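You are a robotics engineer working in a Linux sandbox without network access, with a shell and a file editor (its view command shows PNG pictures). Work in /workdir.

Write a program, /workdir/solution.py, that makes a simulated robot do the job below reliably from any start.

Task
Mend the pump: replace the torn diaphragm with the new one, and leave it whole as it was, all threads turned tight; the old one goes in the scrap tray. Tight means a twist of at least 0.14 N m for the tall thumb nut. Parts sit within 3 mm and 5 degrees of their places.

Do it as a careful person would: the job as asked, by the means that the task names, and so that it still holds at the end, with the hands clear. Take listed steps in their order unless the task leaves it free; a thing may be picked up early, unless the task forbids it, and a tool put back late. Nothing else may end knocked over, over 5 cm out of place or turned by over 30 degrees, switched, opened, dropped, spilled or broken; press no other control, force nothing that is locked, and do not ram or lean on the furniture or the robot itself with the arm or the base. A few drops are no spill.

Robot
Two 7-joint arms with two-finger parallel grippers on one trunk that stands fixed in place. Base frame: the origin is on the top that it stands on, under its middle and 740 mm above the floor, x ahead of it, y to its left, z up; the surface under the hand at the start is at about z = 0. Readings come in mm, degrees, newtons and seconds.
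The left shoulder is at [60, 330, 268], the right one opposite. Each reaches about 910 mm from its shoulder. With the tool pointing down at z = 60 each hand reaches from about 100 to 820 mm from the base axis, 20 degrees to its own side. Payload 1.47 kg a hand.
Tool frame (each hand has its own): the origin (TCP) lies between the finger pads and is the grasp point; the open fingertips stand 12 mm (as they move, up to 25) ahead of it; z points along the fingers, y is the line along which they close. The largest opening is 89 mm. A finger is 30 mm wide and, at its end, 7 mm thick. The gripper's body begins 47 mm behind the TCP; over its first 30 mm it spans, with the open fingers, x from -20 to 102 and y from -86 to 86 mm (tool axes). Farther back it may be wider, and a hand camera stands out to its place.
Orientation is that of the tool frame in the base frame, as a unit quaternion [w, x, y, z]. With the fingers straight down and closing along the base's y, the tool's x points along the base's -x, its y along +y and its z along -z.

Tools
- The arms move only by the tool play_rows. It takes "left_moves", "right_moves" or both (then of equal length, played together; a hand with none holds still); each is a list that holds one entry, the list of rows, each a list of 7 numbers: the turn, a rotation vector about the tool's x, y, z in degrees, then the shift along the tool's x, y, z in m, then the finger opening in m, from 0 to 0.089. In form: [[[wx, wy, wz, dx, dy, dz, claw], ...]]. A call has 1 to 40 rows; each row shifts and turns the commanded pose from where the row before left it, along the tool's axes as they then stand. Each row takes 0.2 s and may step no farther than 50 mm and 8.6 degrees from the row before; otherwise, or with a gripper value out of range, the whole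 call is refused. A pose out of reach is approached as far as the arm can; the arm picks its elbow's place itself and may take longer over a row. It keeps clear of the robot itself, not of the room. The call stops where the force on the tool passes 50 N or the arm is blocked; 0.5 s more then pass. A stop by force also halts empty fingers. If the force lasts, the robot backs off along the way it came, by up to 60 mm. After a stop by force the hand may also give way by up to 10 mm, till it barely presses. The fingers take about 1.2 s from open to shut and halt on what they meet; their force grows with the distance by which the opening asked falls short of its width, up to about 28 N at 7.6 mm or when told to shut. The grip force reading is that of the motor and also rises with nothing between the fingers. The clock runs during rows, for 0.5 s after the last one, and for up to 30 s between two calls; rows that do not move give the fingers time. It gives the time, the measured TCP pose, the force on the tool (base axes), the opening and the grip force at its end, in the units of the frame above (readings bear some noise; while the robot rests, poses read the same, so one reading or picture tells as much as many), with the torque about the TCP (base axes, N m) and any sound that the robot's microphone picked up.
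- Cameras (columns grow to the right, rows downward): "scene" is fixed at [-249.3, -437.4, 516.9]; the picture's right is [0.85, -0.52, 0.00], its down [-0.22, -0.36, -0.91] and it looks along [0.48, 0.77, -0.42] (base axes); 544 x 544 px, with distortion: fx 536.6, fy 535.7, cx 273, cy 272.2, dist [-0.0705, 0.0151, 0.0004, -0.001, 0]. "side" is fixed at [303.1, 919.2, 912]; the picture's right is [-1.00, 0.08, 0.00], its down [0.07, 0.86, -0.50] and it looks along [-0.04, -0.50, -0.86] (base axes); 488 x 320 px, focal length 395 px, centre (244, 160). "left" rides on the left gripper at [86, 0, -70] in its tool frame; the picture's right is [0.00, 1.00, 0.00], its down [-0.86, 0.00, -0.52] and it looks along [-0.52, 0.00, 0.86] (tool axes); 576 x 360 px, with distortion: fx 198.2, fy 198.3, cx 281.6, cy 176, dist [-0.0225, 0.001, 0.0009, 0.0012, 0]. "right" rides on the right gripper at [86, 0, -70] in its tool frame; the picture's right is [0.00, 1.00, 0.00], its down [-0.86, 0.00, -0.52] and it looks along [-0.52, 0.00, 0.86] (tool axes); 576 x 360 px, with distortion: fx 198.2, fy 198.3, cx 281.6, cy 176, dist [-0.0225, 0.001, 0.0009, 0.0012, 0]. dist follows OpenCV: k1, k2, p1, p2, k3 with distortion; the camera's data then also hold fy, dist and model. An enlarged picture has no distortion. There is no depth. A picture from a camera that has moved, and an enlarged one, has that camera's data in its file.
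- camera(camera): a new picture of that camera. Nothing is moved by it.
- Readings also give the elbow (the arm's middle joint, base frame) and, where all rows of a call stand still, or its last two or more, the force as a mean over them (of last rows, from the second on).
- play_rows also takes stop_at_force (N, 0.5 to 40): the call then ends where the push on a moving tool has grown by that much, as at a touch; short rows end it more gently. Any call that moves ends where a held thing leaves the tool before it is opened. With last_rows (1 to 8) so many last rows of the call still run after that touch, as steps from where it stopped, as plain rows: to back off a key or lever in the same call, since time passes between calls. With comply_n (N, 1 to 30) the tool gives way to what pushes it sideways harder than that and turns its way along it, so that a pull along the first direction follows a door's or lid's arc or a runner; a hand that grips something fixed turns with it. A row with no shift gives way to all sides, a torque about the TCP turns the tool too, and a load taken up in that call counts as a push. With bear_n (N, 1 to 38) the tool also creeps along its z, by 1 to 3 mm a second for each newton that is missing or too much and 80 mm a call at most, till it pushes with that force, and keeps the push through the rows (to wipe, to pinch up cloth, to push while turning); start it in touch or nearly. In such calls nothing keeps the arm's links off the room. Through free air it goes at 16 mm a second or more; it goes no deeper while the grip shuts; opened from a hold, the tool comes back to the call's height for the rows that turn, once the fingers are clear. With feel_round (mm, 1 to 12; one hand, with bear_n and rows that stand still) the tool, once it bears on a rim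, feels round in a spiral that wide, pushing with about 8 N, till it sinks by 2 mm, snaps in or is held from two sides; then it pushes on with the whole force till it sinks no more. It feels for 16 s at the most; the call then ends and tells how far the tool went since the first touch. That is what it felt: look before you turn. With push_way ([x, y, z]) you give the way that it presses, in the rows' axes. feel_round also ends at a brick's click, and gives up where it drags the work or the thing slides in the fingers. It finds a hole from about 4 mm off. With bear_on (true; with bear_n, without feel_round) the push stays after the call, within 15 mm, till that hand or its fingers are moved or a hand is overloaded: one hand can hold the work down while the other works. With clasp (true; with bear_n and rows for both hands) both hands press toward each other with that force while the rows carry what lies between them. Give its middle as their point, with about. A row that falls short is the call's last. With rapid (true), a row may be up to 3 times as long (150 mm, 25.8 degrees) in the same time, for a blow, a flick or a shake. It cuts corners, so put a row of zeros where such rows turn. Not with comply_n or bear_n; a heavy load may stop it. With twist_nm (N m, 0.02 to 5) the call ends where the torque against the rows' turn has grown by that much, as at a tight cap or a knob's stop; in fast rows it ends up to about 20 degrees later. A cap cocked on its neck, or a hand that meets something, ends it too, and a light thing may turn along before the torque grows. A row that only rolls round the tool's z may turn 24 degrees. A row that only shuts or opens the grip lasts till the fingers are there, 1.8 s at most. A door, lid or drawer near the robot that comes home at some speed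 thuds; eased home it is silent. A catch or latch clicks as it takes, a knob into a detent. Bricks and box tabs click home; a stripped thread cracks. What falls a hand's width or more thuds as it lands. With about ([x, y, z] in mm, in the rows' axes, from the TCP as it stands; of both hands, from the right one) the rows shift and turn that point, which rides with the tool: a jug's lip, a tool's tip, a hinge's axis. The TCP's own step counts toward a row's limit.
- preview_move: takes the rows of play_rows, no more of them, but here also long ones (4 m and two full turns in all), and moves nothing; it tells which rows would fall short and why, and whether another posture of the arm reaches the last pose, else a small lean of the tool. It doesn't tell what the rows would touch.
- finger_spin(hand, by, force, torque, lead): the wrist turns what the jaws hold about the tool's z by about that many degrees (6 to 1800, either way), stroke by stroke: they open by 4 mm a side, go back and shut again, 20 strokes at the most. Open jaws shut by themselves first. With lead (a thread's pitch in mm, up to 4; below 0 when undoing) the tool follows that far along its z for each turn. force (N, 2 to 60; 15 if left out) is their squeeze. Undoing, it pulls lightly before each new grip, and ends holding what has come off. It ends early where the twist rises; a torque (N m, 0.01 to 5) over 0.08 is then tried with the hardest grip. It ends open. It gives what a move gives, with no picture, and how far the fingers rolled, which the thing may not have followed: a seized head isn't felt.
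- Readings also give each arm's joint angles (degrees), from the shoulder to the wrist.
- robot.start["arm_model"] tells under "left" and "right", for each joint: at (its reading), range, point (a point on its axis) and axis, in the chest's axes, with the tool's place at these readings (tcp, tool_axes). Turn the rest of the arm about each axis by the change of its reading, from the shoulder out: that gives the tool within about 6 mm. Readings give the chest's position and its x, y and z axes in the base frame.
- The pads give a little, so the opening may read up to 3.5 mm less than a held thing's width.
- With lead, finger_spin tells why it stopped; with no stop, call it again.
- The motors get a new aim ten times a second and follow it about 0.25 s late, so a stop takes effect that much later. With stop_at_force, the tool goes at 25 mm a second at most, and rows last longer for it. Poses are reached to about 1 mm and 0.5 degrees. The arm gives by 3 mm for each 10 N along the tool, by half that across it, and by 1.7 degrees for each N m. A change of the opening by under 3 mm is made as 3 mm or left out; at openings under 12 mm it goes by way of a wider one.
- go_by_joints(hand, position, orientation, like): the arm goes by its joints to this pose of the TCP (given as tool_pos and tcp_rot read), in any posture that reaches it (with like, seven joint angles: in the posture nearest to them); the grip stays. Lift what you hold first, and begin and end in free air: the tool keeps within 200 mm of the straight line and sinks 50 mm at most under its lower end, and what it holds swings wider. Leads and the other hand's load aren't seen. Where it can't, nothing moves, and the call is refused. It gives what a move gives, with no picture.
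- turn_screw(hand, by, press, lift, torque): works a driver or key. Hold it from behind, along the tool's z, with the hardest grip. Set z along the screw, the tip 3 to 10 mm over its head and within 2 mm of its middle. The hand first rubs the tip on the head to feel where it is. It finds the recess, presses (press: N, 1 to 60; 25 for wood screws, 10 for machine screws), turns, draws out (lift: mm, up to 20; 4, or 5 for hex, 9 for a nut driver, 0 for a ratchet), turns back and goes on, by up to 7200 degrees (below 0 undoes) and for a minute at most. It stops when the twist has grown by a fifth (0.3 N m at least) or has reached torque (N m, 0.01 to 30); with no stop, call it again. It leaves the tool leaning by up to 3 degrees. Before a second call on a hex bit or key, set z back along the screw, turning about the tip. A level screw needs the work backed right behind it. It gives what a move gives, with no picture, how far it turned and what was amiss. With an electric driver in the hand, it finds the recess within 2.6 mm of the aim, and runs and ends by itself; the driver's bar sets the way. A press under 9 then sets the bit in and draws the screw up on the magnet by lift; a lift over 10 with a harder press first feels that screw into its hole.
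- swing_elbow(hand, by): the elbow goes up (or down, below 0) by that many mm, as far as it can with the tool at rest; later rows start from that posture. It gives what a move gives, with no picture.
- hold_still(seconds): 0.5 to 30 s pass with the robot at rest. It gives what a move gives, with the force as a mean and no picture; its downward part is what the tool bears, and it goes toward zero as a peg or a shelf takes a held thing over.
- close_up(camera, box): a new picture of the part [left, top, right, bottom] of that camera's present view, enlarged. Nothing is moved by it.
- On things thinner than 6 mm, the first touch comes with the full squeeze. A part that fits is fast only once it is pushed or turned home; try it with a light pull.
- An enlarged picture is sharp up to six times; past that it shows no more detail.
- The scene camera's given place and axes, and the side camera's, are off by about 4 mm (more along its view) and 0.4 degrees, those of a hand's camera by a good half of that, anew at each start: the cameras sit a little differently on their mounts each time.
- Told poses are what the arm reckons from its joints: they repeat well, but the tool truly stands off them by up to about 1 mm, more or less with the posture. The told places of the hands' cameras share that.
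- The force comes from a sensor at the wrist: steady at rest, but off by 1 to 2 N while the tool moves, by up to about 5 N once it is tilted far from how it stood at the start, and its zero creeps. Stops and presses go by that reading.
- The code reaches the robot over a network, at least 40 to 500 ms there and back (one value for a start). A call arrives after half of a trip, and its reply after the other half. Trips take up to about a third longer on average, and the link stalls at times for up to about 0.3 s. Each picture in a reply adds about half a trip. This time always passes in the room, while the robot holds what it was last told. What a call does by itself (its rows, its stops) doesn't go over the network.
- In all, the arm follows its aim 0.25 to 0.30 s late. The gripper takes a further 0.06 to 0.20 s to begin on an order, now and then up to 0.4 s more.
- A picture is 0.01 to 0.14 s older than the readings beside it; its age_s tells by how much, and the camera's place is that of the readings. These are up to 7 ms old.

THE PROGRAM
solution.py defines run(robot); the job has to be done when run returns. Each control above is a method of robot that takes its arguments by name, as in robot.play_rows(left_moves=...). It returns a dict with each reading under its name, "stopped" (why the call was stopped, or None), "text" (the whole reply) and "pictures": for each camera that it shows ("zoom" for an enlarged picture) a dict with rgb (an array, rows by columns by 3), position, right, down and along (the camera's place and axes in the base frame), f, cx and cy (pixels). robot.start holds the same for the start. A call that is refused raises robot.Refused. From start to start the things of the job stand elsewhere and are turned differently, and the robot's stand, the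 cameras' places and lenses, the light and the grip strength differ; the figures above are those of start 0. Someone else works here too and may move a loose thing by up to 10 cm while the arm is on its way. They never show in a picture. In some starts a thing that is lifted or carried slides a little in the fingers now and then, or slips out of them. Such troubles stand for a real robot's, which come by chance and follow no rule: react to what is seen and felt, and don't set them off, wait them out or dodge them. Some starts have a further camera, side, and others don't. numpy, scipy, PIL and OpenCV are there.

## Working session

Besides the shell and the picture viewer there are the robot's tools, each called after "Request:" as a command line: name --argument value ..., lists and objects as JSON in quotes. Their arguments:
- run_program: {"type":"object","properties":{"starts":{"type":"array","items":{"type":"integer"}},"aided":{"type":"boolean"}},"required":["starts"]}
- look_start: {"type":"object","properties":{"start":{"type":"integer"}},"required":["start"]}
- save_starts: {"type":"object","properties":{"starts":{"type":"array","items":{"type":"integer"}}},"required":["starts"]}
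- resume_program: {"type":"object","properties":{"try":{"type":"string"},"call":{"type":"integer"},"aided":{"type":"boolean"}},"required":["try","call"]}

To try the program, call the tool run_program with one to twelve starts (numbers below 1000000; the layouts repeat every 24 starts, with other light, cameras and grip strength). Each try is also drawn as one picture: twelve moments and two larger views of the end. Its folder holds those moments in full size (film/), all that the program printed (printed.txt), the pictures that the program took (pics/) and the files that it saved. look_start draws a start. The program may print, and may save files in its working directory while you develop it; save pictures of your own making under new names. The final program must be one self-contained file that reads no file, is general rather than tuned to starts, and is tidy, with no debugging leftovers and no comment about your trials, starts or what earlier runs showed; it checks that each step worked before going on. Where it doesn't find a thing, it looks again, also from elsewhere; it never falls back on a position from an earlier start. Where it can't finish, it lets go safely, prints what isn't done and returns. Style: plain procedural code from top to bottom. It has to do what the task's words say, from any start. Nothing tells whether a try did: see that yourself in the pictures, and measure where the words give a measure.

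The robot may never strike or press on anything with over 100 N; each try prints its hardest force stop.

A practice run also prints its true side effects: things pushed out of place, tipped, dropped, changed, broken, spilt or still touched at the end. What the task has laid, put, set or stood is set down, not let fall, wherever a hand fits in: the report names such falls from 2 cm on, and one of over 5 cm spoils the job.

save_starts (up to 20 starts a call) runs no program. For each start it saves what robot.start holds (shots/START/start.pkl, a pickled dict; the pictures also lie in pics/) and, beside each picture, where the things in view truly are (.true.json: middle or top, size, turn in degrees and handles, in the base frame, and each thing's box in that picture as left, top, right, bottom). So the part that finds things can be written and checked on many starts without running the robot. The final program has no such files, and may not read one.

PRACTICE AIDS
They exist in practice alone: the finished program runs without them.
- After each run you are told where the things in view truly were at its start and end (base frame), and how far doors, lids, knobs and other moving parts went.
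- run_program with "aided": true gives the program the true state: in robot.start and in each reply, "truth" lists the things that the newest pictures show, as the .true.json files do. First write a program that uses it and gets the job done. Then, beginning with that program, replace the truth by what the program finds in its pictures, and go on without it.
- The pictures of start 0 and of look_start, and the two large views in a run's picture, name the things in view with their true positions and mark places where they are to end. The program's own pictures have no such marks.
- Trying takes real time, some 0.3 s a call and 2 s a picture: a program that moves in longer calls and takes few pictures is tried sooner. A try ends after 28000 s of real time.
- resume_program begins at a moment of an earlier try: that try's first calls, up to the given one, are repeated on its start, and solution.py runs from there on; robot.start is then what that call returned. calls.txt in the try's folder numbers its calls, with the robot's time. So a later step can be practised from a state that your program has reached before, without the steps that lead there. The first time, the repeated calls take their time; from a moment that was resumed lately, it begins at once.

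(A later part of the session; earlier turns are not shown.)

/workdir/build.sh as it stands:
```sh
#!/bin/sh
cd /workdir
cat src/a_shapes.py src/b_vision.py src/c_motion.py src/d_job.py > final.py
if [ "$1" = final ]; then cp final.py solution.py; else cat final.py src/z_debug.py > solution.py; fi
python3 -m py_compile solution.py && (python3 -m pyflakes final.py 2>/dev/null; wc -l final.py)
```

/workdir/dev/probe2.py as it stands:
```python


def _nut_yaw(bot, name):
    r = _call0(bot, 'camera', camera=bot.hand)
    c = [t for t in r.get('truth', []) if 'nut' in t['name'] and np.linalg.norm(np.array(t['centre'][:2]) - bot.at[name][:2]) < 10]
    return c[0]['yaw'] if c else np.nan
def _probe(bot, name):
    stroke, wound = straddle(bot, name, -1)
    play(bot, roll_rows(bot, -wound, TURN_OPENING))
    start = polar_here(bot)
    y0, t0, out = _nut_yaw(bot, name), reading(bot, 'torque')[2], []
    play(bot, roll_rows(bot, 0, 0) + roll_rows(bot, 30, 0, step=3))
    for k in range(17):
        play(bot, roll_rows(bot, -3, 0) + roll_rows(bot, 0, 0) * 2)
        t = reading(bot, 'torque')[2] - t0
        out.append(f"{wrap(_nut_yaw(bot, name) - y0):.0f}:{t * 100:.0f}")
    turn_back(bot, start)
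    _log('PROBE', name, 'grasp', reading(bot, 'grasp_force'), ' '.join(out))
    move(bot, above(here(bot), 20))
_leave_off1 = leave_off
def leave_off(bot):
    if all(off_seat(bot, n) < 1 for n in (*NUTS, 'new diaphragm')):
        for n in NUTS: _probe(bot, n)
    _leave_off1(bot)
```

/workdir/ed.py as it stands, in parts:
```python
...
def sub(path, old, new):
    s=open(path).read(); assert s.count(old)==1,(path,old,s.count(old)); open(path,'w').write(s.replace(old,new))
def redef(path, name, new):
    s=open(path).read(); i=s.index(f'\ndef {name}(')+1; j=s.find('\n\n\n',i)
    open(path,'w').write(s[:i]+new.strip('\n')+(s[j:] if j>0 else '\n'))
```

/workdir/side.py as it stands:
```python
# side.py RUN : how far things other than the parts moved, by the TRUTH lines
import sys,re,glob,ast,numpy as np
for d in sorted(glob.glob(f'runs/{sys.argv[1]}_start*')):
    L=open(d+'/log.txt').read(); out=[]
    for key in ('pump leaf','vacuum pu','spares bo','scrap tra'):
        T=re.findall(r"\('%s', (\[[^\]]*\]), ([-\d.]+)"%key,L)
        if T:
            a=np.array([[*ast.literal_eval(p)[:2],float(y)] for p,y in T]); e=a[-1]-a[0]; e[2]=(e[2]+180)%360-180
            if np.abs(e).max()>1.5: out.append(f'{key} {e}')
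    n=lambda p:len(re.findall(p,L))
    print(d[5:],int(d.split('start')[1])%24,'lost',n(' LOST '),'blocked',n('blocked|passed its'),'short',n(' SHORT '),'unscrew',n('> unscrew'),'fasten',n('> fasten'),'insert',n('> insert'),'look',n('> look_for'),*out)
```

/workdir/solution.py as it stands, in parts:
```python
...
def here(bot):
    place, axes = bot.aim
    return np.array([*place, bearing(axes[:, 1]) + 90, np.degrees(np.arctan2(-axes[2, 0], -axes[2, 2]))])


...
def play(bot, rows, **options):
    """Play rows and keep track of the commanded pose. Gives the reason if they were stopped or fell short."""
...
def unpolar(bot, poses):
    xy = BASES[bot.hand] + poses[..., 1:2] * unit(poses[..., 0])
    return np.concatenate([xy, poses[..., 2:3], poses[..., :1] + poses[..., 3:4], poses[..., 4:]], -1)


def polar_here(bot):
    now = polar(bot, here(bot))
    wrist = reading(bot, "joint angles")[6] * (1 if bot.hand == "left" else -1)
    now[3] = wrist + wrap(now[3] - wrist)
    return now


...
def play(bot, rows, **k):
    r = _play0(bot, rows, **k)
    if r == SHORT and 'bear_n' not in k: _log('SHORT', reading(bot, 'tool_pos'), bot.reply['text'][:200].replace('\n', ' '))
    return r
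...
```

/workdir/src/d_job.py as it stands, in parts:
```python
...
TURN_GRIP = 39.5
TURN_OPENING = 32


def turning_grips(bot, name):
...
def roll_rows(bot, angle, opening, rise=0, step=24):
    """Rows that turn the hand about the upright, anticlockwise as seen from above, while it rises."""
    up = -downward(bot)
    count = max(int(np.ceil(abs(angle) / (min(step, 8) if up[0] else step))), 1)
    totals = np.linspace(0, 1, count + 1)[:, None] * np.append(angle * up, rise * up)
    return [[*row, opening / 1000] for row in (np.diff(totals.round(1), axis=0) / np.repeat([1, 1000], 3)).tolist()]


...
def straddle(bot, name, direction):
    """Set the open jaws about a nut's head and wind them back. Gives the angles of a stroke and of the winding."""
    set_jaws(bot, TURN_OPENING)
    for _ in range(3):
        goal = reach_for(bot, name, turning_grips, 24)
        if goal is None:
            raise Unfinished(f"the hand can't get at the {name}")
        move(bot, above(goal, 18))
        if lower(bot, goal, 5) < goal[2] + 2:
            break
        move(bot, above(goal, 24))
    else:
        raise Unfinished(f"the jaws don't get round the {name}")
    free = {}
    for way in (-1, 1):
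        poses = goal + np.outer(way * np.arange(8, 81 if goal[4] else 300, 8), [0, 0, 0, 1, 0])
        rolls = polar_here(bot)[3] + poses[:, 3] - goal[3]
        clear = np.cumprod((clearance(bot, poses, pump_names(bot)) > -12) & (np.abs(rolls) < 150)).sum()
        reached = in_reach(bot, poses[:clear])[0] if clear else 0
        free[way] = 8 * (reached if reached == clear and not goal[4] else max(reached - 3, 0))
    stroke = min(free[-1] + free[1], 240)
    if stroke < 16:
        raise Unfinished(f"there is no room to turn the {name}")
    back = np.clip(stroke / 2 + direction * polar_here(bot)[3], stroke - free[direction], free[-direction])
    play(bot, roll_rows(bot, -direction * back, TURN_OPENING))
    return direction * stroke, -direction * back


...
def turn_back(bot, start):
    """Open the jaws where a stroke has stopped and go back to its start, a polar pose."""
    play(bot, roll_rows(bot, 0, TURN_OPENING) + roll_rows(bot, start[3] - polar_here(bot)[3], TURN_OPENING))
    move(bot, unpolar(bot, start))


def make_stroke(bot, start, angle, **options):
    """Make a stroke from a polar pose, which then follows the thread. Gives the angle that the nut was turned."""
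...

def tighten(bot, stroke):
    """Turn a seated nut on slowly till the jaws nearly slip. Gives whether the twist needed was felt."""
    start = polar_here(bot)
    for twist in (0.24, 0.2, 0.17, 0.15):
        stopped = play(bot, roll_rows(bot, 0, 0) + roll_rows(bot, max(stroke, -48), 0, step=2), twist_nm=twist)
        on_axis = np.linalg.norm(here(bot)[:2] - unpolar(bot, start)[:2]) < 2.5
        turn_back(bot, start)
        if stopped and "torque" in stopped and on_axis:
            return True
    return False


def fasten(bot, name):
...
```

Request:
run_program --starts '[3122,3123,3125,3135,3136,3142,3129,3132]' --aided true

```text
start 3122: the program ran to its end; ended at 1101 s after 624 calls; force stops 0; side effects: none; picture: runs/034_start3122/film.png
truly, at the start (base frame, mm): vacuum pump middle [233.0, 275.0, 78.0], turned 66.0 degrees; new diaphragm middle [283.0, 522.0, 25.0], turned 99.0 degrees; valve plate middle [257.0, 329.0, 119.0], turned 66.0 degrees; pump head middle [260.0, 336.0, 139.0], turned 66.0 degrees; tall thumb nut middle [222.0, 345.0, 154.0], turned 66.0 degrees; tall thumb nut middle [258.0, 290.0, 154.0], turned 66.0 degrees; tall thumb nut middle [287.0, 355.0, 154.0], turned 66.0 degrees; scrap top [302.0, -192.0, 4.0], turned 80.0 degrees; spares board middle [283.0, 522.0, 9.0], turned 99.0 degrees; scrap tray middle [302.0, -192.0, 13.0], turned 80.0 degrees
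truly, at the end (base frame, mm): vacuum pump middle [231.0, 275.0, 78.0], turned 66.0 degrees; new diaphragm middle [254.0, 329.0, 107.0], turned 47.0 degrees; valve plate middle [254.0, 330.0, 119.0], turned 66.0 degrees; pump head middle [257.0, 336.0, 139.0], turned 66.0 degrees; tall thumb nut middle [219.0, 346.0, 154.0], turned -150.0 degrees; tall thumb nut middle [256.0, 291.0, 154.0], turned 179.0 degrees; tall thumb nut middle [284.0, 356.0, 154.0], turned -125.0 degrees; torn diaphragm middle [304.0, -195.0, 11.0], turned 8.0 degrees; scrap top [302.0, -192.0, 4.0], turned 80.0 degrees; spares board middle [283.0, 522.0, 9.0], turned 99.0 degrees
The pump is mended and the torn diaphragm lies in the scrap tray.

start 3123: the program ran to its end; ended at 1398 s after 643 calls; force stops 0; side effects: none; picture: runs/034_start3123/film.png
truly, at the start (base frame, mm): vacuum pump middle [196.0, 204.0, 78.0], turned -177.0 degrees; new diaphragm middle [-137.0, 106.0, 25.0], turned -118.0 degrees; valve plate middle [136.0, 201.0, 119.0], turned -177.0 degrees; pump head middle [129.0, 201.0, 139.0], turned -177.0 degrees; tall thumb nut middle [138.0, 162.0, 154.0], turned -177.0 degrees; tall thumb nut middle [171.0, 219.0, 154.0], turned -177.0 degrees; tall thumb nut middle [100.0, 216.0, 154.0], turned -177.0 degrees; scrap top [429.0, 645.0, 4.0], turned -122.0 degrees; pump leaflet middle [428.0, 41.0, 133.0], turned -139.0 degrees; scrap tray middle [429.0, 645.0, 13.0], turned -122.0 degrees
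truly, at the end (base frame, mm): vacuum pump middle [196.0, 204.0, 78.0], turned -177.0 degrees; new diaphragm middle [136.0, 201.0, 107.0], turned -38.0 degrees; valve plate middle [136.0, 201.0, 119.0], turned -178.0 degrees; pump head middle [128.0, 200.0, 139.0], turned -177.0 degrees; tall thumb nut middle [138.0, 162.0, 154.0], turned -144.0 degrees; tall thumb nut middle [170.0, 219.0, 154.0], turned -173.0 degrees; tall thumb nut middle [100.0, 216.0, 154.0], turned 107.0 degrees; torn diaphragm middle [429.0, 648.0, 11.0], turned -79.0 degrees; scrap top [429.0, 645.0, 4.0], turned -122.0 degrees; spares board middle [-137.0, 106.0, 9.0], turned -118.0 degrees; pump leaflet middle [428.0, 41.0, 133.0], turned -139.0 degrees
The pump is mended and the torn diaphragm lies in the scrap tray.

start 3125: the program ran to its end; ended at 1141 s after 700 calls; force stops 0; side effects: none; picture: runs/034_start3125/film.png
truly, at the start (base frame, mm): vacuum pump middle [147.0, -99.0, 78.0], turned 80.0 degrees; new diaphragm middle [198.0, 96.0, 25.0], turned 81.0 degrees; valve plate middle [157.0, -40.0, 119.0], turned 80.0 degrees; pump head middle [159.0, -33.0, 139.0], turned 80.0 degrees; tall thumb nut middle [119.0, -33.0, 154.0], turned 80.0 degrees; tall thumb nut middle [167.0, -78.0, 154.0], turned 80.0 degrees; tall thumb nut middle [180.0, -8.0, 154.0], turned 80.0 degrees; scrap top [231.0, -621.0, 4.0], turned 75.0 degrees; scrap tray middle [231.0, -621.0, 13.0], turned 75.0 degrees; spares board middle [198.0, 96.0, 9.0], turned 81.0 degrees
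truly, at the end (base frame, mm): vacuum pump middle [147.0, -99.0, 78.0], turned 80.0 degrees; new diaphragm middle [158.0, -40.0, 107.0], turned 75.0 degrees; valve plate middle [157.0, -40.0, 119.0], turned 80.0 degrees; pump head middle [159.0, -33.0, 139.0], turned 80.0 degrees; tall thumb nut middle [119.0, -33.0, 154.0], turned -33.0 degrees; tall thumb nut middle [167.0, -78.0, 154.0], turned -56.0 degrees; tall thumb nut middle [180.0, -8.0, 154.0], turned -46.0 degrees; torn diaphragm middle [232.0, -622.0, 11.0], turned -48.0 degrees; scrap top [231.0, -621.0, 4.0], turned 75.0 degrees; spares board middle [198.0, 96.0, 9.0], turned 81.0 degrees
The pump is mended and the torn diaphragm lies in the scrap tray.

start 3135: the program ran to its end; ended at 1217 s after 634 calls; force stops 0; side effects: none; picture: runs/034_start3135/film.png
truly, at the start (base frame, mm): vacuum pump middle [157.0, -141.0, 78.0], turned 84.0 degrees; new diaphragm middle [254.0, 185.0, 25.0], turned 112.0 degrees; valve plate middle [164.0, -82.0, 119.0], turned 84.0 degrees; pump head middle [165.0, -74.0, 139.0], turned 84.0 degrees; tall thumb nut middle [125.0, -77.0, 154.0], turned 84.0 degrees; tall thumb nut middle [176.0, -119.0, 154.0], turned 84.0 degrees; tall thumb nut middle [184.0, -48.0, 154.0], turned 84.0 degrees; scrap top [133.0, -488.0, 4.0], turned 57.0 degrees; scrap tray middle [133.0, -488.0, 13.0], turned 57.0 degrees; spares board middle [254.0, 185.0, 9.0], turned 112.0 degrees
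truly, at the end (base frame, mm): vacuum pump middle [155.0, -143.0, 78.0], turned 85.0 degrees; new diaphragm middle [160.0, -83.0, 107.0], turned 133.0 degrees; valve plate middle [161.0, -83.0, 119.0], turned 85.0 degrees; pump head middle [162.0, -75.0, 139.0], turned 85.0 degrees; tall thumb nut middle [122.0, -79.0, 154.0], turned -74.0 degrees; tall thumb nut middle [174.0, -120.0, 154.0], turned -75.0 degrees; tall thumb nut middle [180.0, -49.0, 154.0], turned -84.0 degrees; torn diaphragm middle [128.0, -508.0, 11.0], turned -71.0 degrees; scrap top [134.0, -488.0, 4.0], turned 57.0 degrees
The pump is mended and the torn diaphragm lies in the scrap tray.

start 3136: the program ran to its end; ended at 1188 s after 682 calls; force stops 0; side effects: none; picture: runs/034_start3136/film.png
truly, at the start (base frame, mm): vacuum pump middle [175.0, -153.0, 78.0], turned 106.0 degrees; new diaphragm middle [158.0, 155.0, 25.0], turned 108.0 degrees; valve plate middle [159.0, -95.0, 119.0], turned 106.0 degrees; pump head middle [157.0, -88.0, 139.0], turned 106.0 degrees; tall thumb nut middle [121.0, -105.0, 154.0], turned 106.0 degrees; tall thumb nut middle [184.0, -125.0, 154.0], turned 106.0 degrees; tall thumb nut middle [165.0, -56.0, 154.0], turned 106.0 degrees; scrap top [199.0, -583.0, 4.0], turned 92.0 degrees
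truly, at the end (base frame, mm): vacuum pump middle [175.0, -153.0, 78.0], turned 105.0 degrees; new diaphragm middle [158.0, -94.0, 107.0], turned 100.0 degrees; valve plate middle [159.0, -94.0, 119.0], turned 105.0 degrees; pump head middle [157.0, -87.0, 139.0], turned 105.0 degrees; tall thumb nut middle [121.0, -105.0, 154.0], turned -31.0 degrees; tall thumb nut middle [184.0, -125.0, 154.0], turned -151.0 degrees; tall thumb nut middle [165.0, -57.0, 154.0], turned -80.0 degrees; torn diaphragm middle [198.0, -584.0, 11.0], turned -17.0 degrees; scrap top [199.0, -583.0, 4.0], turned 92.0 degrees; spares board middle [158.0, 155.0, 9.0], turned 108.0 degrees; pump leaflet middle [-219.0, -220.0, 133.0], turned 95.0 degrees
The pump is mended and the torn diaphragm lies in the scrap tray.

start 3142: the program ran to its end; ended at 1472 s after 656 calls; force stops 0; side effects: none; picture: runs/034_start3142/film.png
truly, at the start (base frame, mm): vacuum pump middle [199.0, 248.0, 78.0], turned -137.0 degrees; new diaphragm middle [-135.0, 115.0, 25.0], turned -139.0 degrees; valve plate middle [155.0, 207.0, 119.0], turned -137.0 degrees; pump head middle [149.0, 202.0, 139.0], turned -137.0 degrees; tall thumb nut middle [181.0, 179.0, 154.0], turned -137.0 degrees; tall thumb nut middle [169.0, 243.0, 154.0], turned -137.0 degrees; tall thumb nut middle [118.0, 195.0, 154.0], turned -137.0 degrees; scrap top [368.0, 618.0, 4.0], turned -114.0 degrees; pump leaflet middle [429.0, 81.0, 133.0], turned -128.0 degrees; scrap tray middle [368.0, 618.0, 13.0], turned -114.0 degrees
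truly, at the end (base frame, mm): vacuum pump middle [199.0, 248.0, 78.0], turned -137.0 degrees; new diaphragm middle [154.0, 206.0, 107.0], turned -59.0 degrees; valve plate middle [155.0, 206.0, 119.0], turned -137.0 degrees; pump head middle [149.0, 202.0, 139.0], turned -136.0 degrees; tall thumb nut middle [181.0, 178.0, 154.0], turned -81.0 degrees; tall thumb nut middle [169.0, 243.0, 154.0], turned 122.0 degrees; tall thumb nut middle [118.0, 195.0, 154.0], turned 161.0 degrees; torn diaphragm middle [366.0, 617.0, 11.0], turned -46.0 degrees; scrap top [368.0, 618.0, 4.0], turned -114.0 degrees; pump leaflet middle [429.0, 81.0, 133.0], turned -128.0 degrees; spares board middle [-135.0, 115.0, 9.0], turned -139.0 degrees
The pump is mended and the torn diaphragm lies in the scrap tray.

start 3129: the program ran to its end; ended at 1056 s after 738 calls; force stops 0; side effects: none; picture: runs/034_start3129/film.png
truly, at the start (base frame, mm): vacuum pump middle [255.0, 211.0, 78.0], turned -146.0 degrees; new diaphragm middle [-163.0, 8.0, 25.0], turned -159.0 degrees; valve plate middle [205.0, 177.0, 119.0], turned -146.0 degrees; pump head middle [199.0, 173.0, 139.0], turned -146.0 degrees; tall thumb nut middle [227.0, 145.0, 154.0], turned -146.0 degrees; tall thumb nut middle [225.0, 210.0, 154.0], turned -146.0 degrees; tall thumb nut middle [166.0, 171.0, 154.0], turned -146.0 degrees; scrap top [361.0, 568.0, 4.0], turned -153.0 degrees; pump leaflet middle [384.0, 7.0, 133.0], turned -135.0 degrees; scrap tray middle [361.0, 568.0, 13.0], turned -153.0 degrees
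truly, at the end (base frame, mm): vacuum pump middle [254.0, 211.0, 78.0], turned -146.0 degrees; new diaphragm middle [204.0, 177.0, 107.0], turned 177.0 degrees; valve plate middle [205.0, 177.0, 119.0], turned -145.0 degrees; pump head middle [199.0, 173.0, 139.0], turned -145.0 degrees; tall thumb nut middle [227.0, 145.0, 154.0], turned 0.0 degrees; tall thumb nut middle [225.0, 211.0, 154.0], turned 11.0 degrees; tall thumb nut middle [166.0, 171.0, 154.0], turned 64.0 degrees; torn diaphragm middle [360.0, 570.0, 11.0], turned -65.0 degrees; scrap top [361.0, 569.0, 4.0], turned -153.0 degrees; pump leaflet middle [384.0, 7.0, 133.0], turned -135.0 degrees
The pump is mended and the torn diaphragm lies in the scrap tray.

start 3132: the program ran to its end; ended at 1013 s after 616 calls; force stops 0; side effects: none; picture: runs/034_start3132/film.png
truly, at the start (base frame, mm): vacuum pump middle [320.0, 357.0, 78.0], turned -81.0 degrees; new diaphragm middle [-131.0, 109.0, 25.0], turned -137.0 degrees; valve plate middle [330.0, 298.0, 119.0], turned -81.0 degrees; pump head middle [331.0, 291.0, 139.0], turned -81.0 degrees; tall thumb nut middle [368.0, 304.0, 154.0], turned -81.0 degrees; tall thumb nut middle [308.0, 330.0, 154.0], turned -81.0 degrees; tall thumb nut middle [319.0, 261.0, 154.0], turned -81.0 degrees; scrap top [469.0, 595.0, 4.0], turned -149.0 degrees; pump leaflet middle [391.0, 56.0, 133.0], turned -138.0 degrees; scrap tray middle [469.0, 595.0, 13.0], turned -149.0 degrees
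truly, at the end (base frame, mm): vacuum pump middle [320.0, 357.0, 78.0], turned -81.0 degrees; new diaphragm middle [329.0, 297.0, 107.0], turned -16.0 degrees; valve plate middle [329.0, 298.0, 119.0], turned -81.0 degrees; pump head middle [331.0, 291.0, 139.0], turned -81.0 degrees; tall thumb nut middle [368.0, 304.0, 154.0], turned 56.0 degrees; tall thumb nut middle [308.0, 330.0, 154.0], turned 59.0 degrees; tall thumb nut middle [319.0, 260.0, 154.0], turned 45.0 degrees; torn diaphragm middle [470.0, 596.0, 11.0], turned -42.0 degrees; scrap top [470.0, 595.0, 4.0], turned -149.0 degrees; pump leaflet middle [391.0, 56.0, 133.0], turned -138.0 degrees
The pump is mended and the torn diaphragm lies in the scrap tray.
```

```bash
cd /workdir && ./build.sh final && for d in runs/034_*; do echo $d; grep -h "PROBE\|LOST\|HEARD" $d/log.txt | cut -c1-220; done; python3 side.py 034 | head -30
```

```text
1559 final.py
runs/034_start3122
1008.1  PROBE first nut grasp 0.1 11:-1 8:5 5:18 3:20 0:24 -2:23 -4:29 -5:24 -6:17 -6:11 -7:15 -7:13 -7:14 -7:4 -7:6 -7:8 -7:13
1053.4  PROBE second nut grasp 0.1 26:2 23:0 20:0 17:0 14:6 11:9 8:7 5:15 2:15 -1:14 -3:11 -5:20 -7:22 -7:24 -7:17 -7:17 -7:15
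1097.4  PROBE third nut grasp 0.0 18:2 15:3 12:4 9:5 6:6 3:8 0:20 -2:13 -4:15 -6:24 -6:8 -6:13 -6:14 -6:21 -7:13 -7:5 -7:8
runs/034_start3123
1288.6  PROBE first nut grasp 0.1 25:2 22:0 19:1 17:6 14:7 11:9 8:12 5:14 3:8 1:15 -1:25 -3:14 -4:21 -4:25 -5:23 -5:16 -5:13
1340.5  PROBE second nut grasp 0.2 13:2 10:-1 7:5 5:13 3:21 1:23 -1:21 -3:23 -5:21 -5:19 -5:15 -5:20 -5:17 -6:9 -6:5 -6:3 -6:12
1393.5  PROBE third nut grasp 0.1 27:3 24:2 22:2 18:0 15:3 13:5 10:6 8:10 7:8 7:8 7:9 5:9 4:16 2:15 0:15 -2:10 -4:23
runs/034_start3125
1059.3  PROBE first nut grasp 0.1 27:1 24:-1 21:0 18:-1 15:3 12:-6 9:12 6:14 4:18 2:7 0:15 -2:16 -4:26 -6:15 -6:9 -6:24 -6:16
1098.6  PROBE second nut grasp 0.0 27:1 24:0 21:1 18:-2 15:1 12:-6 9:-9 6:-11 3:-2 1:4 1:15 1:13 1:10 1:-1 1:1 0:17 -2:18
1137.5  PROBE third nut grasp 0.2 28:0 25:0 22:1 19:1 16:2 13:-2 10:10 8:1 6:3 4:19 2:5 0:24 -2:18 -4:22 -6:23 -7:12 -7:23
runs/034_start3129
 437.9        LOST valve plate [335.5 402.4  70.6]
 577.5      LOST valve plate [323.6 393.1  71.6]
 978.5  PROBE first nut grasp 0.0 18:2 15:0 12:0 9:4 6:14 3:2 1:15 -1:20 -3:18 -5:31 -7:15 -7:26 -7:14 -7:14 -7:7 -7:-3 -7:9
1014.7  PROBE second nut grasp 0.1 18:1 15:4 12:-6 9:10 6:-4 3:17 1:17 -1:18 -3:17 -5:19 -7:26 -7:27 -7:6 -7:7 -8:12 -8:4 -8:3
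1052.2  PROBE third nut grasp 0.0 27:1 24:0 21:2 18:-2 15:-1 12:7 10:9 8:4 8:-7 7:3 5:12 3:12 1:15 0:18 -3:21 -5:21 -6:24
runs/034_start3132
 938.1  PROBE first nut grasp 0.1 27:2 24:-1 21:1 18:-2 15:1 12:-3 9:-3 8:2 7:10 5:10 3:12 1:10 -1:4 -3:22 -5:27 -7:16 -8:15
 974.2  PROBE second nut grasp 0.0 27:2 24:0 21:1 18:-1 14:3 12:5 9:-7 6:3 5:13 5:0 5:10 4:15 2:16 0:14 -3:21 -4:17 -6:16
1010.1  PROBE third nut grasp 0.1 27:-2 24:1 21:1 18:2 16:2 13:3 10:0 9:4 8:4 7:0 4:11 3:8 0:11 -1:23 -4:21 -5:18 -7:26
runs/034_start3135
1106.4  PROBE first nut grasp 0.0 28:1 24:1 22:1 19:1 16:3 13:8 10:8 10:5 9:8 7:7 5:17 3:10 1:12 -1:14 -3:28 -5:15 -7:9
1159.0  PROBE second nut grasp 0.1 21:1 18:1 15:2 12:-2 9:0 6:15 3:14 1:22 -2:17 -4:18 -6:21 -8:18 -8:21 -8:7 -9:7 -9:16 -9:11
1212.2  PROBE third nut grasp 0.1 28:2 25:2 22:2 19:1 16:1 13:-7 10:10 7:13 7:-8 7:8 6:5 4:8 2:19 0:16 -2:15 -4:18 -6:15
runs/034_start3136
1099.9  PROBE first nut grasp 0.0 22:2 19:0 16:-1 13:4 10:3 7:10 5:12 2:11 0:14 -2:21 -4:19 -6:24 -6:19 -6:14 -6:15 -6:10 -7:4
1142.3  PROBE second nut grasp 0.1 26:2 24:2 21:2 18:2 15:3 12:5 9:5 8:6 7:6 5:12 4:15 1:11 -1:12 -2:20 -5:20 -6:24 -8:27
1184.8  PROBE third nut grasp 0.0 28:2 25:1 21:0 19:0 16:1 13:3 10:6 10:8 9:7 7:12 5:10 3:9 1:23 -1:22 -3:22 -5:31 -6:16
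runs/034_start3142
1382.0  PROBE first nut grasp 0.0 27:-3 25:-3 21:-1 19:0 16:2 13:7 10:2 10:-2 9:3 7:9 5:7 3:18 1:21 -1:16 -3:16 -5:29 -6:23
1424.8  PROBE second nut grasp 0.0 23:1 20:-1 17:1 14:-3 11:-3 8:7 6:11 3:6 0:15 -3:10 -6:27 -8:31 -9:30 -9:20 -9:18 -9:16 -10:10
1468.4  PROBE third nut grasp 0.0 18:-1 15:-3 12:2 9:4 7:8 4:7 1:12 -2:20 -4:18 -6:17 -7:29 -8:19 -8:12 -8:17 -8:11 -8:13 -8:3
034_start3122 2 lost 0 blocked 0 short 0 unscrew 3 fasten 3 insert 6 look 3 vacuum pu [-2.  0.  0.]
034_start3123 3 lost 0 blocked 0 short 0 unscrew 3 fasten 3 insert 6 look 3
034_start3125 5 lost 0 blocked 0 short 0 unscrew 3 fasten 3 insert 6 look 3
034_start3129 9 lost 2 blocked 0 short 0 unscrew 3 fasten 3 insert 7 look 5
034_start3132 12 lost 0 blocked 0 short 0 unscrew 3 fasten 3 insert 6 look 4
034_start3135 15 lost 0 blocked 0 short 0 unscrew 3 fasten 3 insert 6 look 3 vacuum pu [-2. -2.  1.]
034_start3136 16 lost 0 blocked 0 short 0 unscrew 3 fasten 3 insert 6 look 3
034_start3142 22 lost 0 blocked 0 short 0 unscrew 3 fasten 3 insert 6 look 3
```

```bash
cd /workdir && grep -h "PROBE before" runs/031_*/log.txt | cut -c1-200 | head -14; cat runs/033*/printed.txt | head; cat runs/032*/printed.txt | head -20; tail -12 runs/034_start3132/calls.txt | cut -c1-200; grep -n "tighten" -B4 runs/034_start3132/log.txt | cut -c1-200 | head -30
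```

```text
 156.5  PROBE before first nut on yaw -177.0 -178.0 T [0.09, 0.09, 0.1, 0.09, 0.14]
 179.3  PROBE before first nut off yaw -178.0 -163.0 T [0.05, 0.18, 0.15, 0.1, 0.08, 0.03, 0.14, 0.09, 0.05, 0.07, 0.06, 0.08, 0.07, 0.08]
 139.2  PROBE before first nut on yaw 23.0 16.0 T [-0.05, 0.1, 0.09, 0.0, 0.13, 0.12, 0.0, 0.19]
 157.6  PROBE before first nut off yaw 16.0 26.0 T [-0.01, -0.08, -0.08, -0.06, -0.06, -0.04, -0.03, -0.04, 0.02, -0.01, -0.03, -0.03, 0.15, 0.08]
 156.5  PROBE before first nut on yaw -81.0 -86.0 T [-0.01, 0.06, -0.03, 0.09, 0.07, 0.14]
 181.0  PROBE before first nut off yaw -86.0 -70.0 T [-0.02, 0.11, 0.08, 0.01, 0.08, 0.16, 0.17, 0.11, 0.08, 0.05, 0.16, 0.16, 0.08, 0.12]
 141.1  PROBE before first nut on yaw -171.0 179.0 T [0.06, 0.02, 0.06, 0.02, 0.05, 0.05, 0.09, 0.1, 0.1, 0.06, 0.11, 0.04, 0.11, 0.17]
 159.9  PROBE before first nut off yaw 179.0 -169.0 T [-0.08, -0.02, -0.04, -0.03, -0.05, 0.0, -0.01, -0.04, 0.03, -0.02, -0.01, 0.01, 0.01, 0.0]
 173.4  PROBE before first nut on yaw 159.0 155.0 T [0.06, 0.11, 0.21]
 199.4  PROBE before first nut off yaw 155.0 166.0 T [-0.09, 0.0, -0.1, -0.1, 0.03, -0.08, 0.12, 0.07, 0.1, -0.04, -0.06, 0.07, 0.07, 0.04]
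 128.4  PROBE before first nut on yaw -137.0 -141.0 T [0.06, 0.07, 0.06, 0.07, 0.06, 0.08, -0.03, -0.01, 0.05, 0.06, 0.08, 0.1, 0.07, 0.1]
 146.9  PROBE before first nut off yaw -141.0 -127.0 T [-0.11, -0.14, -0.12, -0.11, -0.13, -0.11, -0.1, -0.1, -0.09, -0.08, -0.09, -0.08, -0.08, -0.07]
open 83:1
grip 83:6 142:0
off 83:-5 83:-13 85:-15 88:-11 91:-9 94:-5 97:-6 100:-3 103:-2 106:-1 109:-2 112:-2 115:-1 118:-1 121:-1 124:-1 127:2 130:-1 133:-2 136:-2 138:-2 142:-1
on 140:3 138:2 136:3 134:2 132:3 130:2 128:2 126:3 124:2 122:3 120:2 118:3 116:2 114:-1 112:2 110:2 108:3 106:3 104:3 102:4 100:3 98:5 96:5 94:6 92:9 90:11 88:14 86:10 85:18 83:16 81:21 80:25 78:24 77:29 75:25 74:23 73:26 73:24 73:26 73:22 73:18 72:21 72:15 72:16 72:9 72:12 72:6 72:10 72:17 72:19
widths [0, 21.2, 21.6, 22.0] grasp 28.2
start [83.0] [-28.6, -49.5, 26.4, 160.7, 21.4, 67.4, 101.2]
0.1 [77.0] the twist at the wrist rose to the torque asked for ['fingers rolled: 1.0', 'strokes: 2', 'stopped: the twist at the wrist rose to the torque asked for']
0.14 [74.0] the twist at the wrist rose to the torque asked for ['fingers rolled: 0.0', 'strokes: 2', 'stopped: the twist at the wrist rose to the torque asked for']
0.14 [73.0] the twist at the wrist rose to the torque asked for ['fingers rolled: 1.0', 'strokes: 2', 'stopped: the twist at the wrist rose to the torque asked for']
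0.17 [73.0] the twist at the wrist rose to the torque asked for ['fingers rolled: 1.0', 'strokes: 2', 'stopped: the twist at the wrist rose to the torque asked for']
0.2 [73.0] the twist at the wrist rose to the torque asked for ['fingers rolled: 1.0', 'strokes: 2', 'stopped: the twist at the wrist rose to the torque asked for']
0.25 [73.0] the twist at the wrist rose to the torque asked for ['fingers rolled: 1.0', 'strokes: 2', 'stopped: the twist at the wrist rose to the torque asked for']
0.3 [70.0] None ['fingers rolled: 40.0', 'strokes: 2']
605 1003.9 s camera
606 1005.1 s play_rows
607 1005.2 s camera
608 1006.4 s play_rows
609 1006.4 s camera
610 1007.6 s play_rows
611 1007.7 s camera
612 1009.3 s play_rows
613 1010.1 s play_rows
614 1010.9 s play_rows
615 1011.0 s preview_move
616 1013.2 s play_rows
290- 621.8        lower [367.73 302.37 186.63  -5.13   0.  ] 5 -> 186.60 
291- 623.5      straddle first nut -1 -> (-240, 119.95) 
292- 683.7      STOP row 4 (left hand): the torque grew by the amount asked; the commanded pose is n [368.1 302.4 180.4] F [ 0.7 -1.4 -0.4] T -0.05 w 21.1
293- 689.4        STOP row 6 (left hand): the torque grew by the amount asked; the commanded pose is n [368.2 302.9 180.5] F [ 0.9  0.2 -0.6] T -0.16 w 21.1
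294: 691.4      tighten -240 -> True 
--
325- 720.4        lower [307.41 329.07 186.34  -0.21   0.  ] 5 -> 186.70 
326- 722.3      straddle second nut -1 -> (-240, 120.04) 
327- 783.4      STOP row 5 (left hand): the torque grew by the amount asked; the commanded pose is n [307.5 329.  181. ] F [-0.4 -2.6  0.1] T -0.02 w 21.1
328- 791.3        STOP row 11 (left hand): the torque grew by the amount asked; the commanded pose is  [307.8 329.4 180.5] F [ 1.4 -0.2 -0.7] T -0.1 w 21.8
329: 793.4      tighten -240 -> True 
--
360- 825.9        lower [318.88 258.85 186.89 -15.37   0.  ] 5 -> 186.10 
361- 827.8      straddle third nut -1 -> (-240, 120.00) 
362- 888.4      STOP row 5 (left hand): the torque grew by the amount asked; the commanded pose is n [318.7 259.3 180.9] F [ 1.6  0.5 -0.5] T -0.03 w 21.1
363- 898.2        STOP row 22 (left hand): the torque grew by the amount asked; the commanded pose is  [318.7 259.1 181.1] F [ 1.3  0.2 -0.2] T -0.16 w 21.1
364: 900.5      tighten -240 -> True 
```

```bash
cd /workdir && python3 - <<'E'
exec(open('/workdir/ed.py').read())
redef(D, 'tighten', '''def tighten(bot, stroke):
    """Turn a seated nut on slowly up to the twist needed, then on till the jaws slip. Gives whether it was felt."""
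    start = polar_here(bot)
    for twist in (0.24, 0.2, 0.17, 0.15):
        stopped = play(bot, roll_rows(bot, 0, 0) + roll_rows(bot, max(stroke, -48), 0, step=2), twist_nm=twist)
        on_axis = np.linalg.norm(here(bot)[:2] - unpolar(bot, start)[:2]) < 2.5
        turn_back(bot, start)
        if stopped and "torque" in stopped and on_axis:
            make_stroke(bot, start, -LEAST_STROKE)
            return True
    return False
''')
sub(D, "TURN_OPENING = 32\n", "TURN_OPENING = 32\nLEAST_STROKE = 16\n")
sub(D, "if stroke < 16:", "if stroke < LEAST_STROKE:")
E
sed -n '/^def tighten/,/^def fasten/p' src/d_job.py; ./build.sh && cat dev/probe2.py >> solution.py && python3 -m py_compile solution.py
```

```text
def tighten(bot, stroke):
    """Turn a seated nut on slowly up to the twist needed, then on till the jaws slip. Gives whether it was felt."""
    start = polar_here(bot)
    for twist in (0.24, 0.2, 0.17, 0.15):
        stopped = play(bot, roll_rows(bot, 0, 0) + roll_rows(bot, max(stroke, -48), 0, step=2), twist_nm=twist)
        on_axis = np.linalg.norm(here(bot)[:2] - unpolar(bot, start)[:2]) < 2.5
        turn_back(bot, start)
        if stopped and "torque" in stopped and on_axis:
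            make_stroke(bot, start, -LEAST_STROKE)
            return True
    return False


def fasten(bot, name):
1561 final.py
```

Request:
run_program --starts '[3147,3166,3151,3154,3164,3167]' --aided true

```text
start 3147: the program ran to its end; ended at 1577 s after 689 calls; force stops 0; side effects: none; picture: runs/035_start3147/film.png
truly, at the start (base frame, mm): vacuum pump middle [196.0, 204.0, 78.0], turned -177.0 degrees; new diaphragm middle [-137.0, 106.0, 25.0], turned -118.0 degrees; valve plate middle [136.0, 201.0, 119.0], turned -177.0 degrees; pump head middle [129.0, 201.0, 139.0], turned -177.0 degrees; tall thumb nut middle [138.0, 162.0, 154.0], turned -177.0 degrees; tall thumb nut middle [171.0, 219.0, 154.0], turned -177.0 degrees; tall thumb nut middle [100.0, 216.0, 154.0], turned -177.0 degrees; scrap top [429.0, 645.0, 4.0], turned -122.0 degrees; pump leaflet middle [428.0, 41.0, 133.0], turned -139.0 degrees; scrap tray middle [429.0, 645.0, 13.0], turned -122.0 degrees
truly, at the end (base frame, mm): vacuum pump middle [196.0, 204.0, 78.0], turned -177.0 degrees; new diaphragm middle [135.0, 200.0, 107.0], turned -38.0 degrees; valve plate middle [137.0, 201.0, 119.0], turned -177.0 degrees; pump head middle [129.0, 201.0, 139.0], turned -178.0 degrees; tall thumb nut middle [138.0, 162.0, 154.0], turned -125.0 degrees; tall thumb nut middle [171.0, 219.0, 154.0], turned -156.0 degrees; tall thumb nut middle [100.0, 216.0, 154.0], turned 90.0 degrees; torn diaphragm middle [428.0, 645.0, 11.0], turned -79.0 degrees; scrap top [429.0, 645.0, 4.0], turned -122.0 degrees; spares board middle [-137.0, 106.0, 9.0], turned -117.0 degrees; pump leaflet middle [428.0, 41.0, 133.0], turned -139.0 degrees
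The pump is mended and the torn diaphragm lies in the scrap tray.

start 3166: the program ran to its end; ended at 1553 s after 665 calls; force stops 0; side effects: none; picture: runs/035_start3166/film.png
truly, at the start (base frame, mm): vacuum pump middle [199.0, 248.0, 78.0], turned -137.0 degrees; new diaphragm middle [-135.0, 115.0, 25.0], turned -139.0 degrees; valve plate middle [155.0, 207.0, 119.0], turned -137.0 degrees; pump head middle [149.0, 202.0, 139.0], turned -137.0 degrees; tall thumb nut middle [181.0, 179.0, 154.0], turned -137.0 degrees; tall thumb nut middle [169.0, 243.0, 154.0], turned -137.0 degrees; tall thumb nut middle [118.0, 195.0, 154.0], turned -137.0 degrees; scrap top [368.0, 618.0, 4.0], turned -114.0 degrees; pump leaflet middle [429.0, 81.0, 133.0], turned -128.0 degrees; scrap tray middle [368.0, 618.0, 13.0], turned -114.0 degrees
truly, at the end (base frame, mm): vacuum pump middle [198.0, 248.0, 78.0], turned -137.0 degrees; new diaphragm middle [154.0, 207.0, 107.0], turned -59.0 degrees; valve plate middle [154.0, 207.0, 119.0], turned -137.0 degrees; pump head middle [147.0, 203.0, 139.0], turned -137.0 degrees; tall thumb nut middle [180.0, 179.0, 154.0], turned -18.0 degrees; tall thumb nut middle [169.0, 244.0, 154.0], turned 98.0 degrees; tall thumb nut middle [117.0, 196.0, 154.0], turned 154.0 degrees; torn diaphragm middle [369.0, 620.0, 11.0], turned -46.0 degrees; scrap top [368.0, 618.0, 4.0], turned -114.0 degrees; pump leaflet middle [429.0, 81.0, 133.0], turned -128.0 degrees; spares board middle [-135.0, 115.0, 9.0], turned -139.0 degrees
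The pump is mended and the torn diaphragm lies in the scrap tray.

start 3151: the program ran to its end; ended at 1265 s after 650 calls; force stops 0; side effects: none; picture: runs/035_start3151/film.png
truly, at the start (base frame, mm): vacuum pump middle [200.0, -106.0, 78.0], turned 23.0 degrees; new diaphragm middle [252.0, 225.0, 25.0], turned 89.0 degrees; valve plate middle [255.0, -83.0, 119.0], turned 23.0 degrees; pump head middle [262.0, -80.0, 139.0], turned 23.0 degrees; tall thumb nut middle [240.0, -47.0, 154.0], turned 23.0 degrees; tall thumb nut middle [229.0, -112.0, 154.0], turned 23.0 degrees; tall thumb nut middle [294.0, -84.0, 154.0], turned 23.0 degrees; scrap top [291.0, -503.0, 4.0], turned 90.0 degrees; scrap tray middle [291.0, -503.0, 13.0], turned 90.0 degrees
truly, at the end (base frame, mm): vacuum pump middle [201.0, -106.0, 78.0], turned 23.0 degrees; new diaphragm middle [256.0, -82.0, 107.0], turned 71.0 degrees; valve plate middle [256.0, -82.0, 119.0], turned 23.0 degrees; pump head middle [263.0, -80.0, 139.0], turned 23.0 degrees; tall thumb nut middle [240.0, -47.0, 154.0], turned -165.0 degrees; tall thumb nut middle [230.0, -112.0, 154.0], turned 179.0 degrees; tall thumb nut middle [295.0, -84.0, 154.0], turned -166.0 degrees; torn diaphragm middle [290.0, -503.0, 11.0], turned -68.0 degrees; scrap top [291.0, -503.0, 4.0], turned 90.0 degrees
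The pump is mended and the torn diaphragm lies in the scrap tray.

start 3154: the program ran to its end; ended at 1176 s after 664 calls; force stops 0; side effects: none; picture: runs/035_start3154/film.png
truly, at the start (base frame, mm): vacuum pump middle [221.0, 83.0, 78.0], turned -111.0 degrees; new diaphragm middle [78.0, -144.0, 25.0], turned -66.0 degrees; valve plate middle [199.0, 28.0, 119.0], turned -111.0 degrees; pump head middle [197.0, 21.0, 139.0], turned -111.0 degrees; tall thumb nut middle [236.0, 13.0, 154.0], turned -111.0 degrees; tall thumb nut middle [197.0, 66.0, 154.0], turned -111.0 degrees; tall thumb nut middle [171.0, 1.0, 154.0], turned -111.0 degrees; scrap top [10.0, 572.0, 4.0], turned -119.0 degrees; pump leaflet middle [477.0, 286.0, 133.0], turned -94.0 degrees
truly, at the end (base frame, mm): vacuum pump middle [221.0, 84.0, 78.0], turned -112.0 degrees; new diaphragm middle [198.0, 28.0, 107.0], turned -74.0 degrees; valve plate middle [199.0, 28.0, 119.0], turned -112.0 degrees; pump head middle [196.0, 21.0, 139.0], turned -112.0 degrees; tall thumb nut middle [235.0, 13.0, 154.0], turned 118.0 degrees; tall thumb nut middle [196.0, 67.0, 154.0], turned 103.0 degrees; tall thumb nut middle [170.0, 1.0, 154.0], turned 121.0 degrees; torn diaphragm middle [9.0, 573.0, 11.0], turned 56.0 degrees; scrap top [10.0, 572.0, 4.0], turned -119.0 degrees; spares board middle [78.0, -144.0, 9.0], turned -66.0 degrees; pump leaflet middle [477.0, 286.0, 133.0], turned -94.0 degrees
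The pump is mended and the torn diaphragm lies in the scrap tray.

start 3164: the program ran to its end; ended at 1273 s after 655 calls; force stops 0; side effects: none; picture: runs/035_start3164/film.png
truly, at the start (base frame, mm): vacuum pump middle [270.0, 272.0, 78.0], turned -171.0 degrees; new diaphragm middle [-244.0, 40.0, 25.0], turned -137.0 degrees; valve plate middle [211.0, 263.0, 119.0], turned -171.0 degrees; pump head middle [203.0, 261.0, 139.0], turned -171.0 degrees; tall thumb nut middle [217.0, 224.0, 154.0], turned -171.0 degrees; tall thumb nut middle [243.0, 285.0, 154.0], turned -171.0 degrees; tall thumb nut middle [173.0, 273.0, 154.0], turned -171.0 degrees; scrap top [315.0, 559.0, 4.0], turned -130.0 degrees; pump leaflet middle [337.0, -38.0, 133.0], turned -133.0 degrees; scrap tray middle [315.0, 559.0, 13.0], turned -130.0 degrees
truly, at the end (base frame, mm): vacuum pump middle [270.0, 272.0, 78.0], turned -171.0 degrees; new diaphragm middle [211.0, 262.0, 107.0], turned -14.0 degrees; valve plate middle [211.0, 262.0, 119.0], turned -171.0 degrees; pump head middle [204.0, 261.0, 139.0], turned -171.0 degrees; tall thumb nut middle [217.0, 224.0, 154.0], turned 8.0 degrees; tall thumb nut middle [243.0, 284.0, 154.0], turned 45.0 degrees; tall thumb nut middle [173.0, 273.0, 154.0], turned 91.0 degrees; torn diaphragm middle [315.0, 559.0, 11.0], turned -111.0 degrees; scrap top [315.0, 559.0, 4.0], turned -130.0 degrees; pump leaflet middle [337.0, -38.0, 133.0], turned -133.0 degrees
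The pump is mended and the torn diaphragm lies in the scrap tray.

start 3167: the program ran to its end; ended at 1363 s after 649 calls; force stops 0; side effects: none; picture: runs/035_start3167/film.png
truly, at the start (base frame, mm): vacuum pump middle [272.0, 369.0, 78.0], turned 173.0 degrees; new diaphragm middle [-132.0, 115.0, 25.0], turned -120.0 degrees; valve plate middle [213.0, 376.0, 119.0], turned 173.0 degrees; pump head middle [205.0, 377.0, 139.0], turned 173.0 degrees; tall thumb nut middle [208.0, 338.0, 154.0], turned 173.0 degrees; tall thumb nut middle [250.0, 388.0, 154.0], turned 173.0 degrees; tall thumb nut middle [180.0, 397.0, 154.0], turned 173.0 degrees; scrap top [457.0, 613.0, 4.0], turned -154.0 degrees; pump leaflet middle [447.0, 103.0, 133.0], turned -147.0 degrees
truly, at the end (base frame, mm): vacuum pump middle [272.0, 368.0, 78.0], turned 172.0 degrees; new diaphragm middle [213.0, 376.0, 107.0], turned 40.0 degrees; valve plate middle [213.0, 377.0, 119.0], turned 172.0 degrees; pump head middle [206.0, 378.0, 139.0], turned 172.0 degrees; tall thumb nut middle [207.0, 338.0, 154.0], turned -98.0 degrees; tall thumb nut middle [249.0, 388.0, 154.0], turned 26.0 degrees; tall thumb nut middle [179.0, 398.0, 154.0], turned 23.0 degrees; torn diaphragm middle [457.0, 615.0, 11.0], turned -176.0 degrees; scrap top [457.0, 614.0, 4.0], turned -154.0 degrees; pump leaflet middle [447.0, 103.0, 133.0], turned -147.0 degrees
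The pump is mended and the torn diaphragm lies in the scrap tray.
```

```bash
cd /workdir && ./build.sh final && for d in runs/035_*; do echo $d; grep -h "PROBE\|LOST\|HEARD" $d/log.txt | cut -c1-220; done; python3 side.py 035 | head -30; awk 'length>120' solution.py
```

```text
1561 final.py
runs/035_start3147
1456.0  PROBE first nut grasp 0.1 27:0 24:-1 20:0 18:5 15:6 12:9 9:1 8:14 8:2 8:4 7:15 5:18 3:18 1:16 0:25 -2:27 -4:29
1514.4  PROBE second nut grasp 0.0 28:1 25:1 23:-2 21:3 18:3 16:7 14:3 12:3 10:13 8:10 6:16 4:21 2:24 0:22 0:10 0:11 0:7
1572.3  PROBE third nut grasp 0.1 26:2 23:0 20:0 17:-1 14:-6 11:4 8:13 6:13 3:13 0:17 -2:15 -4:29 -6:18 -6:22 -6:12 -6:11 -7:19
runs/035_start3151
1159.5  PROBE first nut grasp 0.0 20:2 16:2 13:0 10:11 8:10 5:9 3:20 1:7 -1:26 -3:10 -4:22 -5:17 -5:18 -5:10 -5:6 -5:2 -5:11
1210.3  PROBE second nut grasp 0.0 3:10 3:15 2:10 0:26 0:16 0:15 -1:15 -1:15 -1:12 -1:11 -1:1 -1:13 -1:18 -1:24 -1:26 -2:22 -2:17
1260.7  PROBE third nut grasp 0.0 27:-1 24:1 21:-1 18:1 16:1 12:-5 10:10 7:-11 4:2 4:1 4:8 4:6 4:14 3:15 1:15 -1:14 -3:19
runs/035_start3154
1089.5  PROBE first nut grasp 0.1 9:12 7:6 5:22 3:12 1:18 -1:14 -2:29 -2:27 -2:13 -2:17 -2:8 -3:7 -3:-2 -3:4 -3:6 -3:18 -3:30
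1131.3  PROBE second nut grasp 0.2 20:1 18:-1 14:-1 11:9 8:8 6:4 3:18 1:21 -1:21 -3:21 -5:24 -5:10 -5:9 -6:22 -6:12 -6:14 -6:12
1172.8  PROBE third nut grasp 0.0 26:0 23:-1 20:2 18:5 15:6 13:12 11:14 9:8 7:13 5:25 3:15 1:9 0:17 0:25 0:20 0:-2 0:-1
runs/035_start3164
1190.2  PROBE first nut grasp 0.1 24:1 21:0 18:2 15:3 13:6 10:14 7:15 5:14 3:15 1:17 0:22 -2:25 -4:12 -5:16 -5:20 -5:17 -5:9
1230.0  PROBE second nut grasp 0.1 26:1 23:0 20:1 17:2 14:2 11:9 9:9 7:13 7:11 7:10 6:15 5:15 3:18 1:20 -1:18 -3:25 -5:32
1269.5  PROBE third nut grasp 0.1 11:15 9:6 6:18 4:15 2:16 0:29 -2:33 -2:17 -3:16 -3:16 -3:15 -3:10 -3:9 -3:3 -3:5 -3:15 -3:25
runs/035_start3166
1452.2  PROBE first nut grasp 0.0 7:15 6:20 4:23 2:27 0:30 0:27 0:24 -1:16 -1:17 -1:13 -1:10 -1:5 -1:13 -1:18 -1:25 -1:21 -2:15
1502.0  PROBE second nut grasp 0.1 17:1 14:5 11:0 8:-1 5:12 2:6 0:17 -3:28 -5:17 -7:29 -9:29 -9:23 -9:23 -9:12 -10:18 -10:7 -10:10
1549.3  PROBE third nut grasp 0.0 26:3 23:3 20:3 18:4 15:6 12:8 9:12 6:14 4:20 1:22 -1:20 -3:23 -5:28 -5:22 -5:26 -5:18 -5:10
runs/035_start3167
1282.6  PROBE first nut grasp 0.1 16:4 14:1 10:3 8:12 5:16 2:12 0:15 -2:25 -4:21 -6:23 -8:25 -8:21 -8:16 -8:9 -8:16 -8:13 -8:11
1321.1  PROBE second nut grasp 0.0 27:-3 25:1 22:1 19:-1 16:7 14:11 12:7 10:14 8:14 7:18 5:24 3:16 1:29 -1:27 -1:20 -1:18 -1:18
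1359.9  PROBE third nut grasp 0.1 14:5 11:3 9:9 6:16 3:18 1:24 -1:21 -3:15 -4:22 -5:28 -5:21 -5:22 -5:13 -5:6 -5:10 -5:4 -5:14
035_start3147 3 lost 0 blocked 0 short 1 unscrew 3 fasten 3 insert 6 look 4
035_start3151 7 lost 0 blocked 0 short 1 unscrew 3 fasten 3 insert 7 look 3
035_start3154 10 lost 0 blocked 0 short 1 unscrew 3 fasten 3 insert 7 look 4
035_start3164 20 lost 0 blocked 0 short 0 unscrew 3 fasten 3 insert 6 look 3
035_start3166 22 lost 0 blocked 0 short 0 unscrew 3 fasten 3 insert 6 look 3
035_start3167 23 lost 0 blocked 0 short 0 unscrew 3 fasten 3 insert 6 look 4
```

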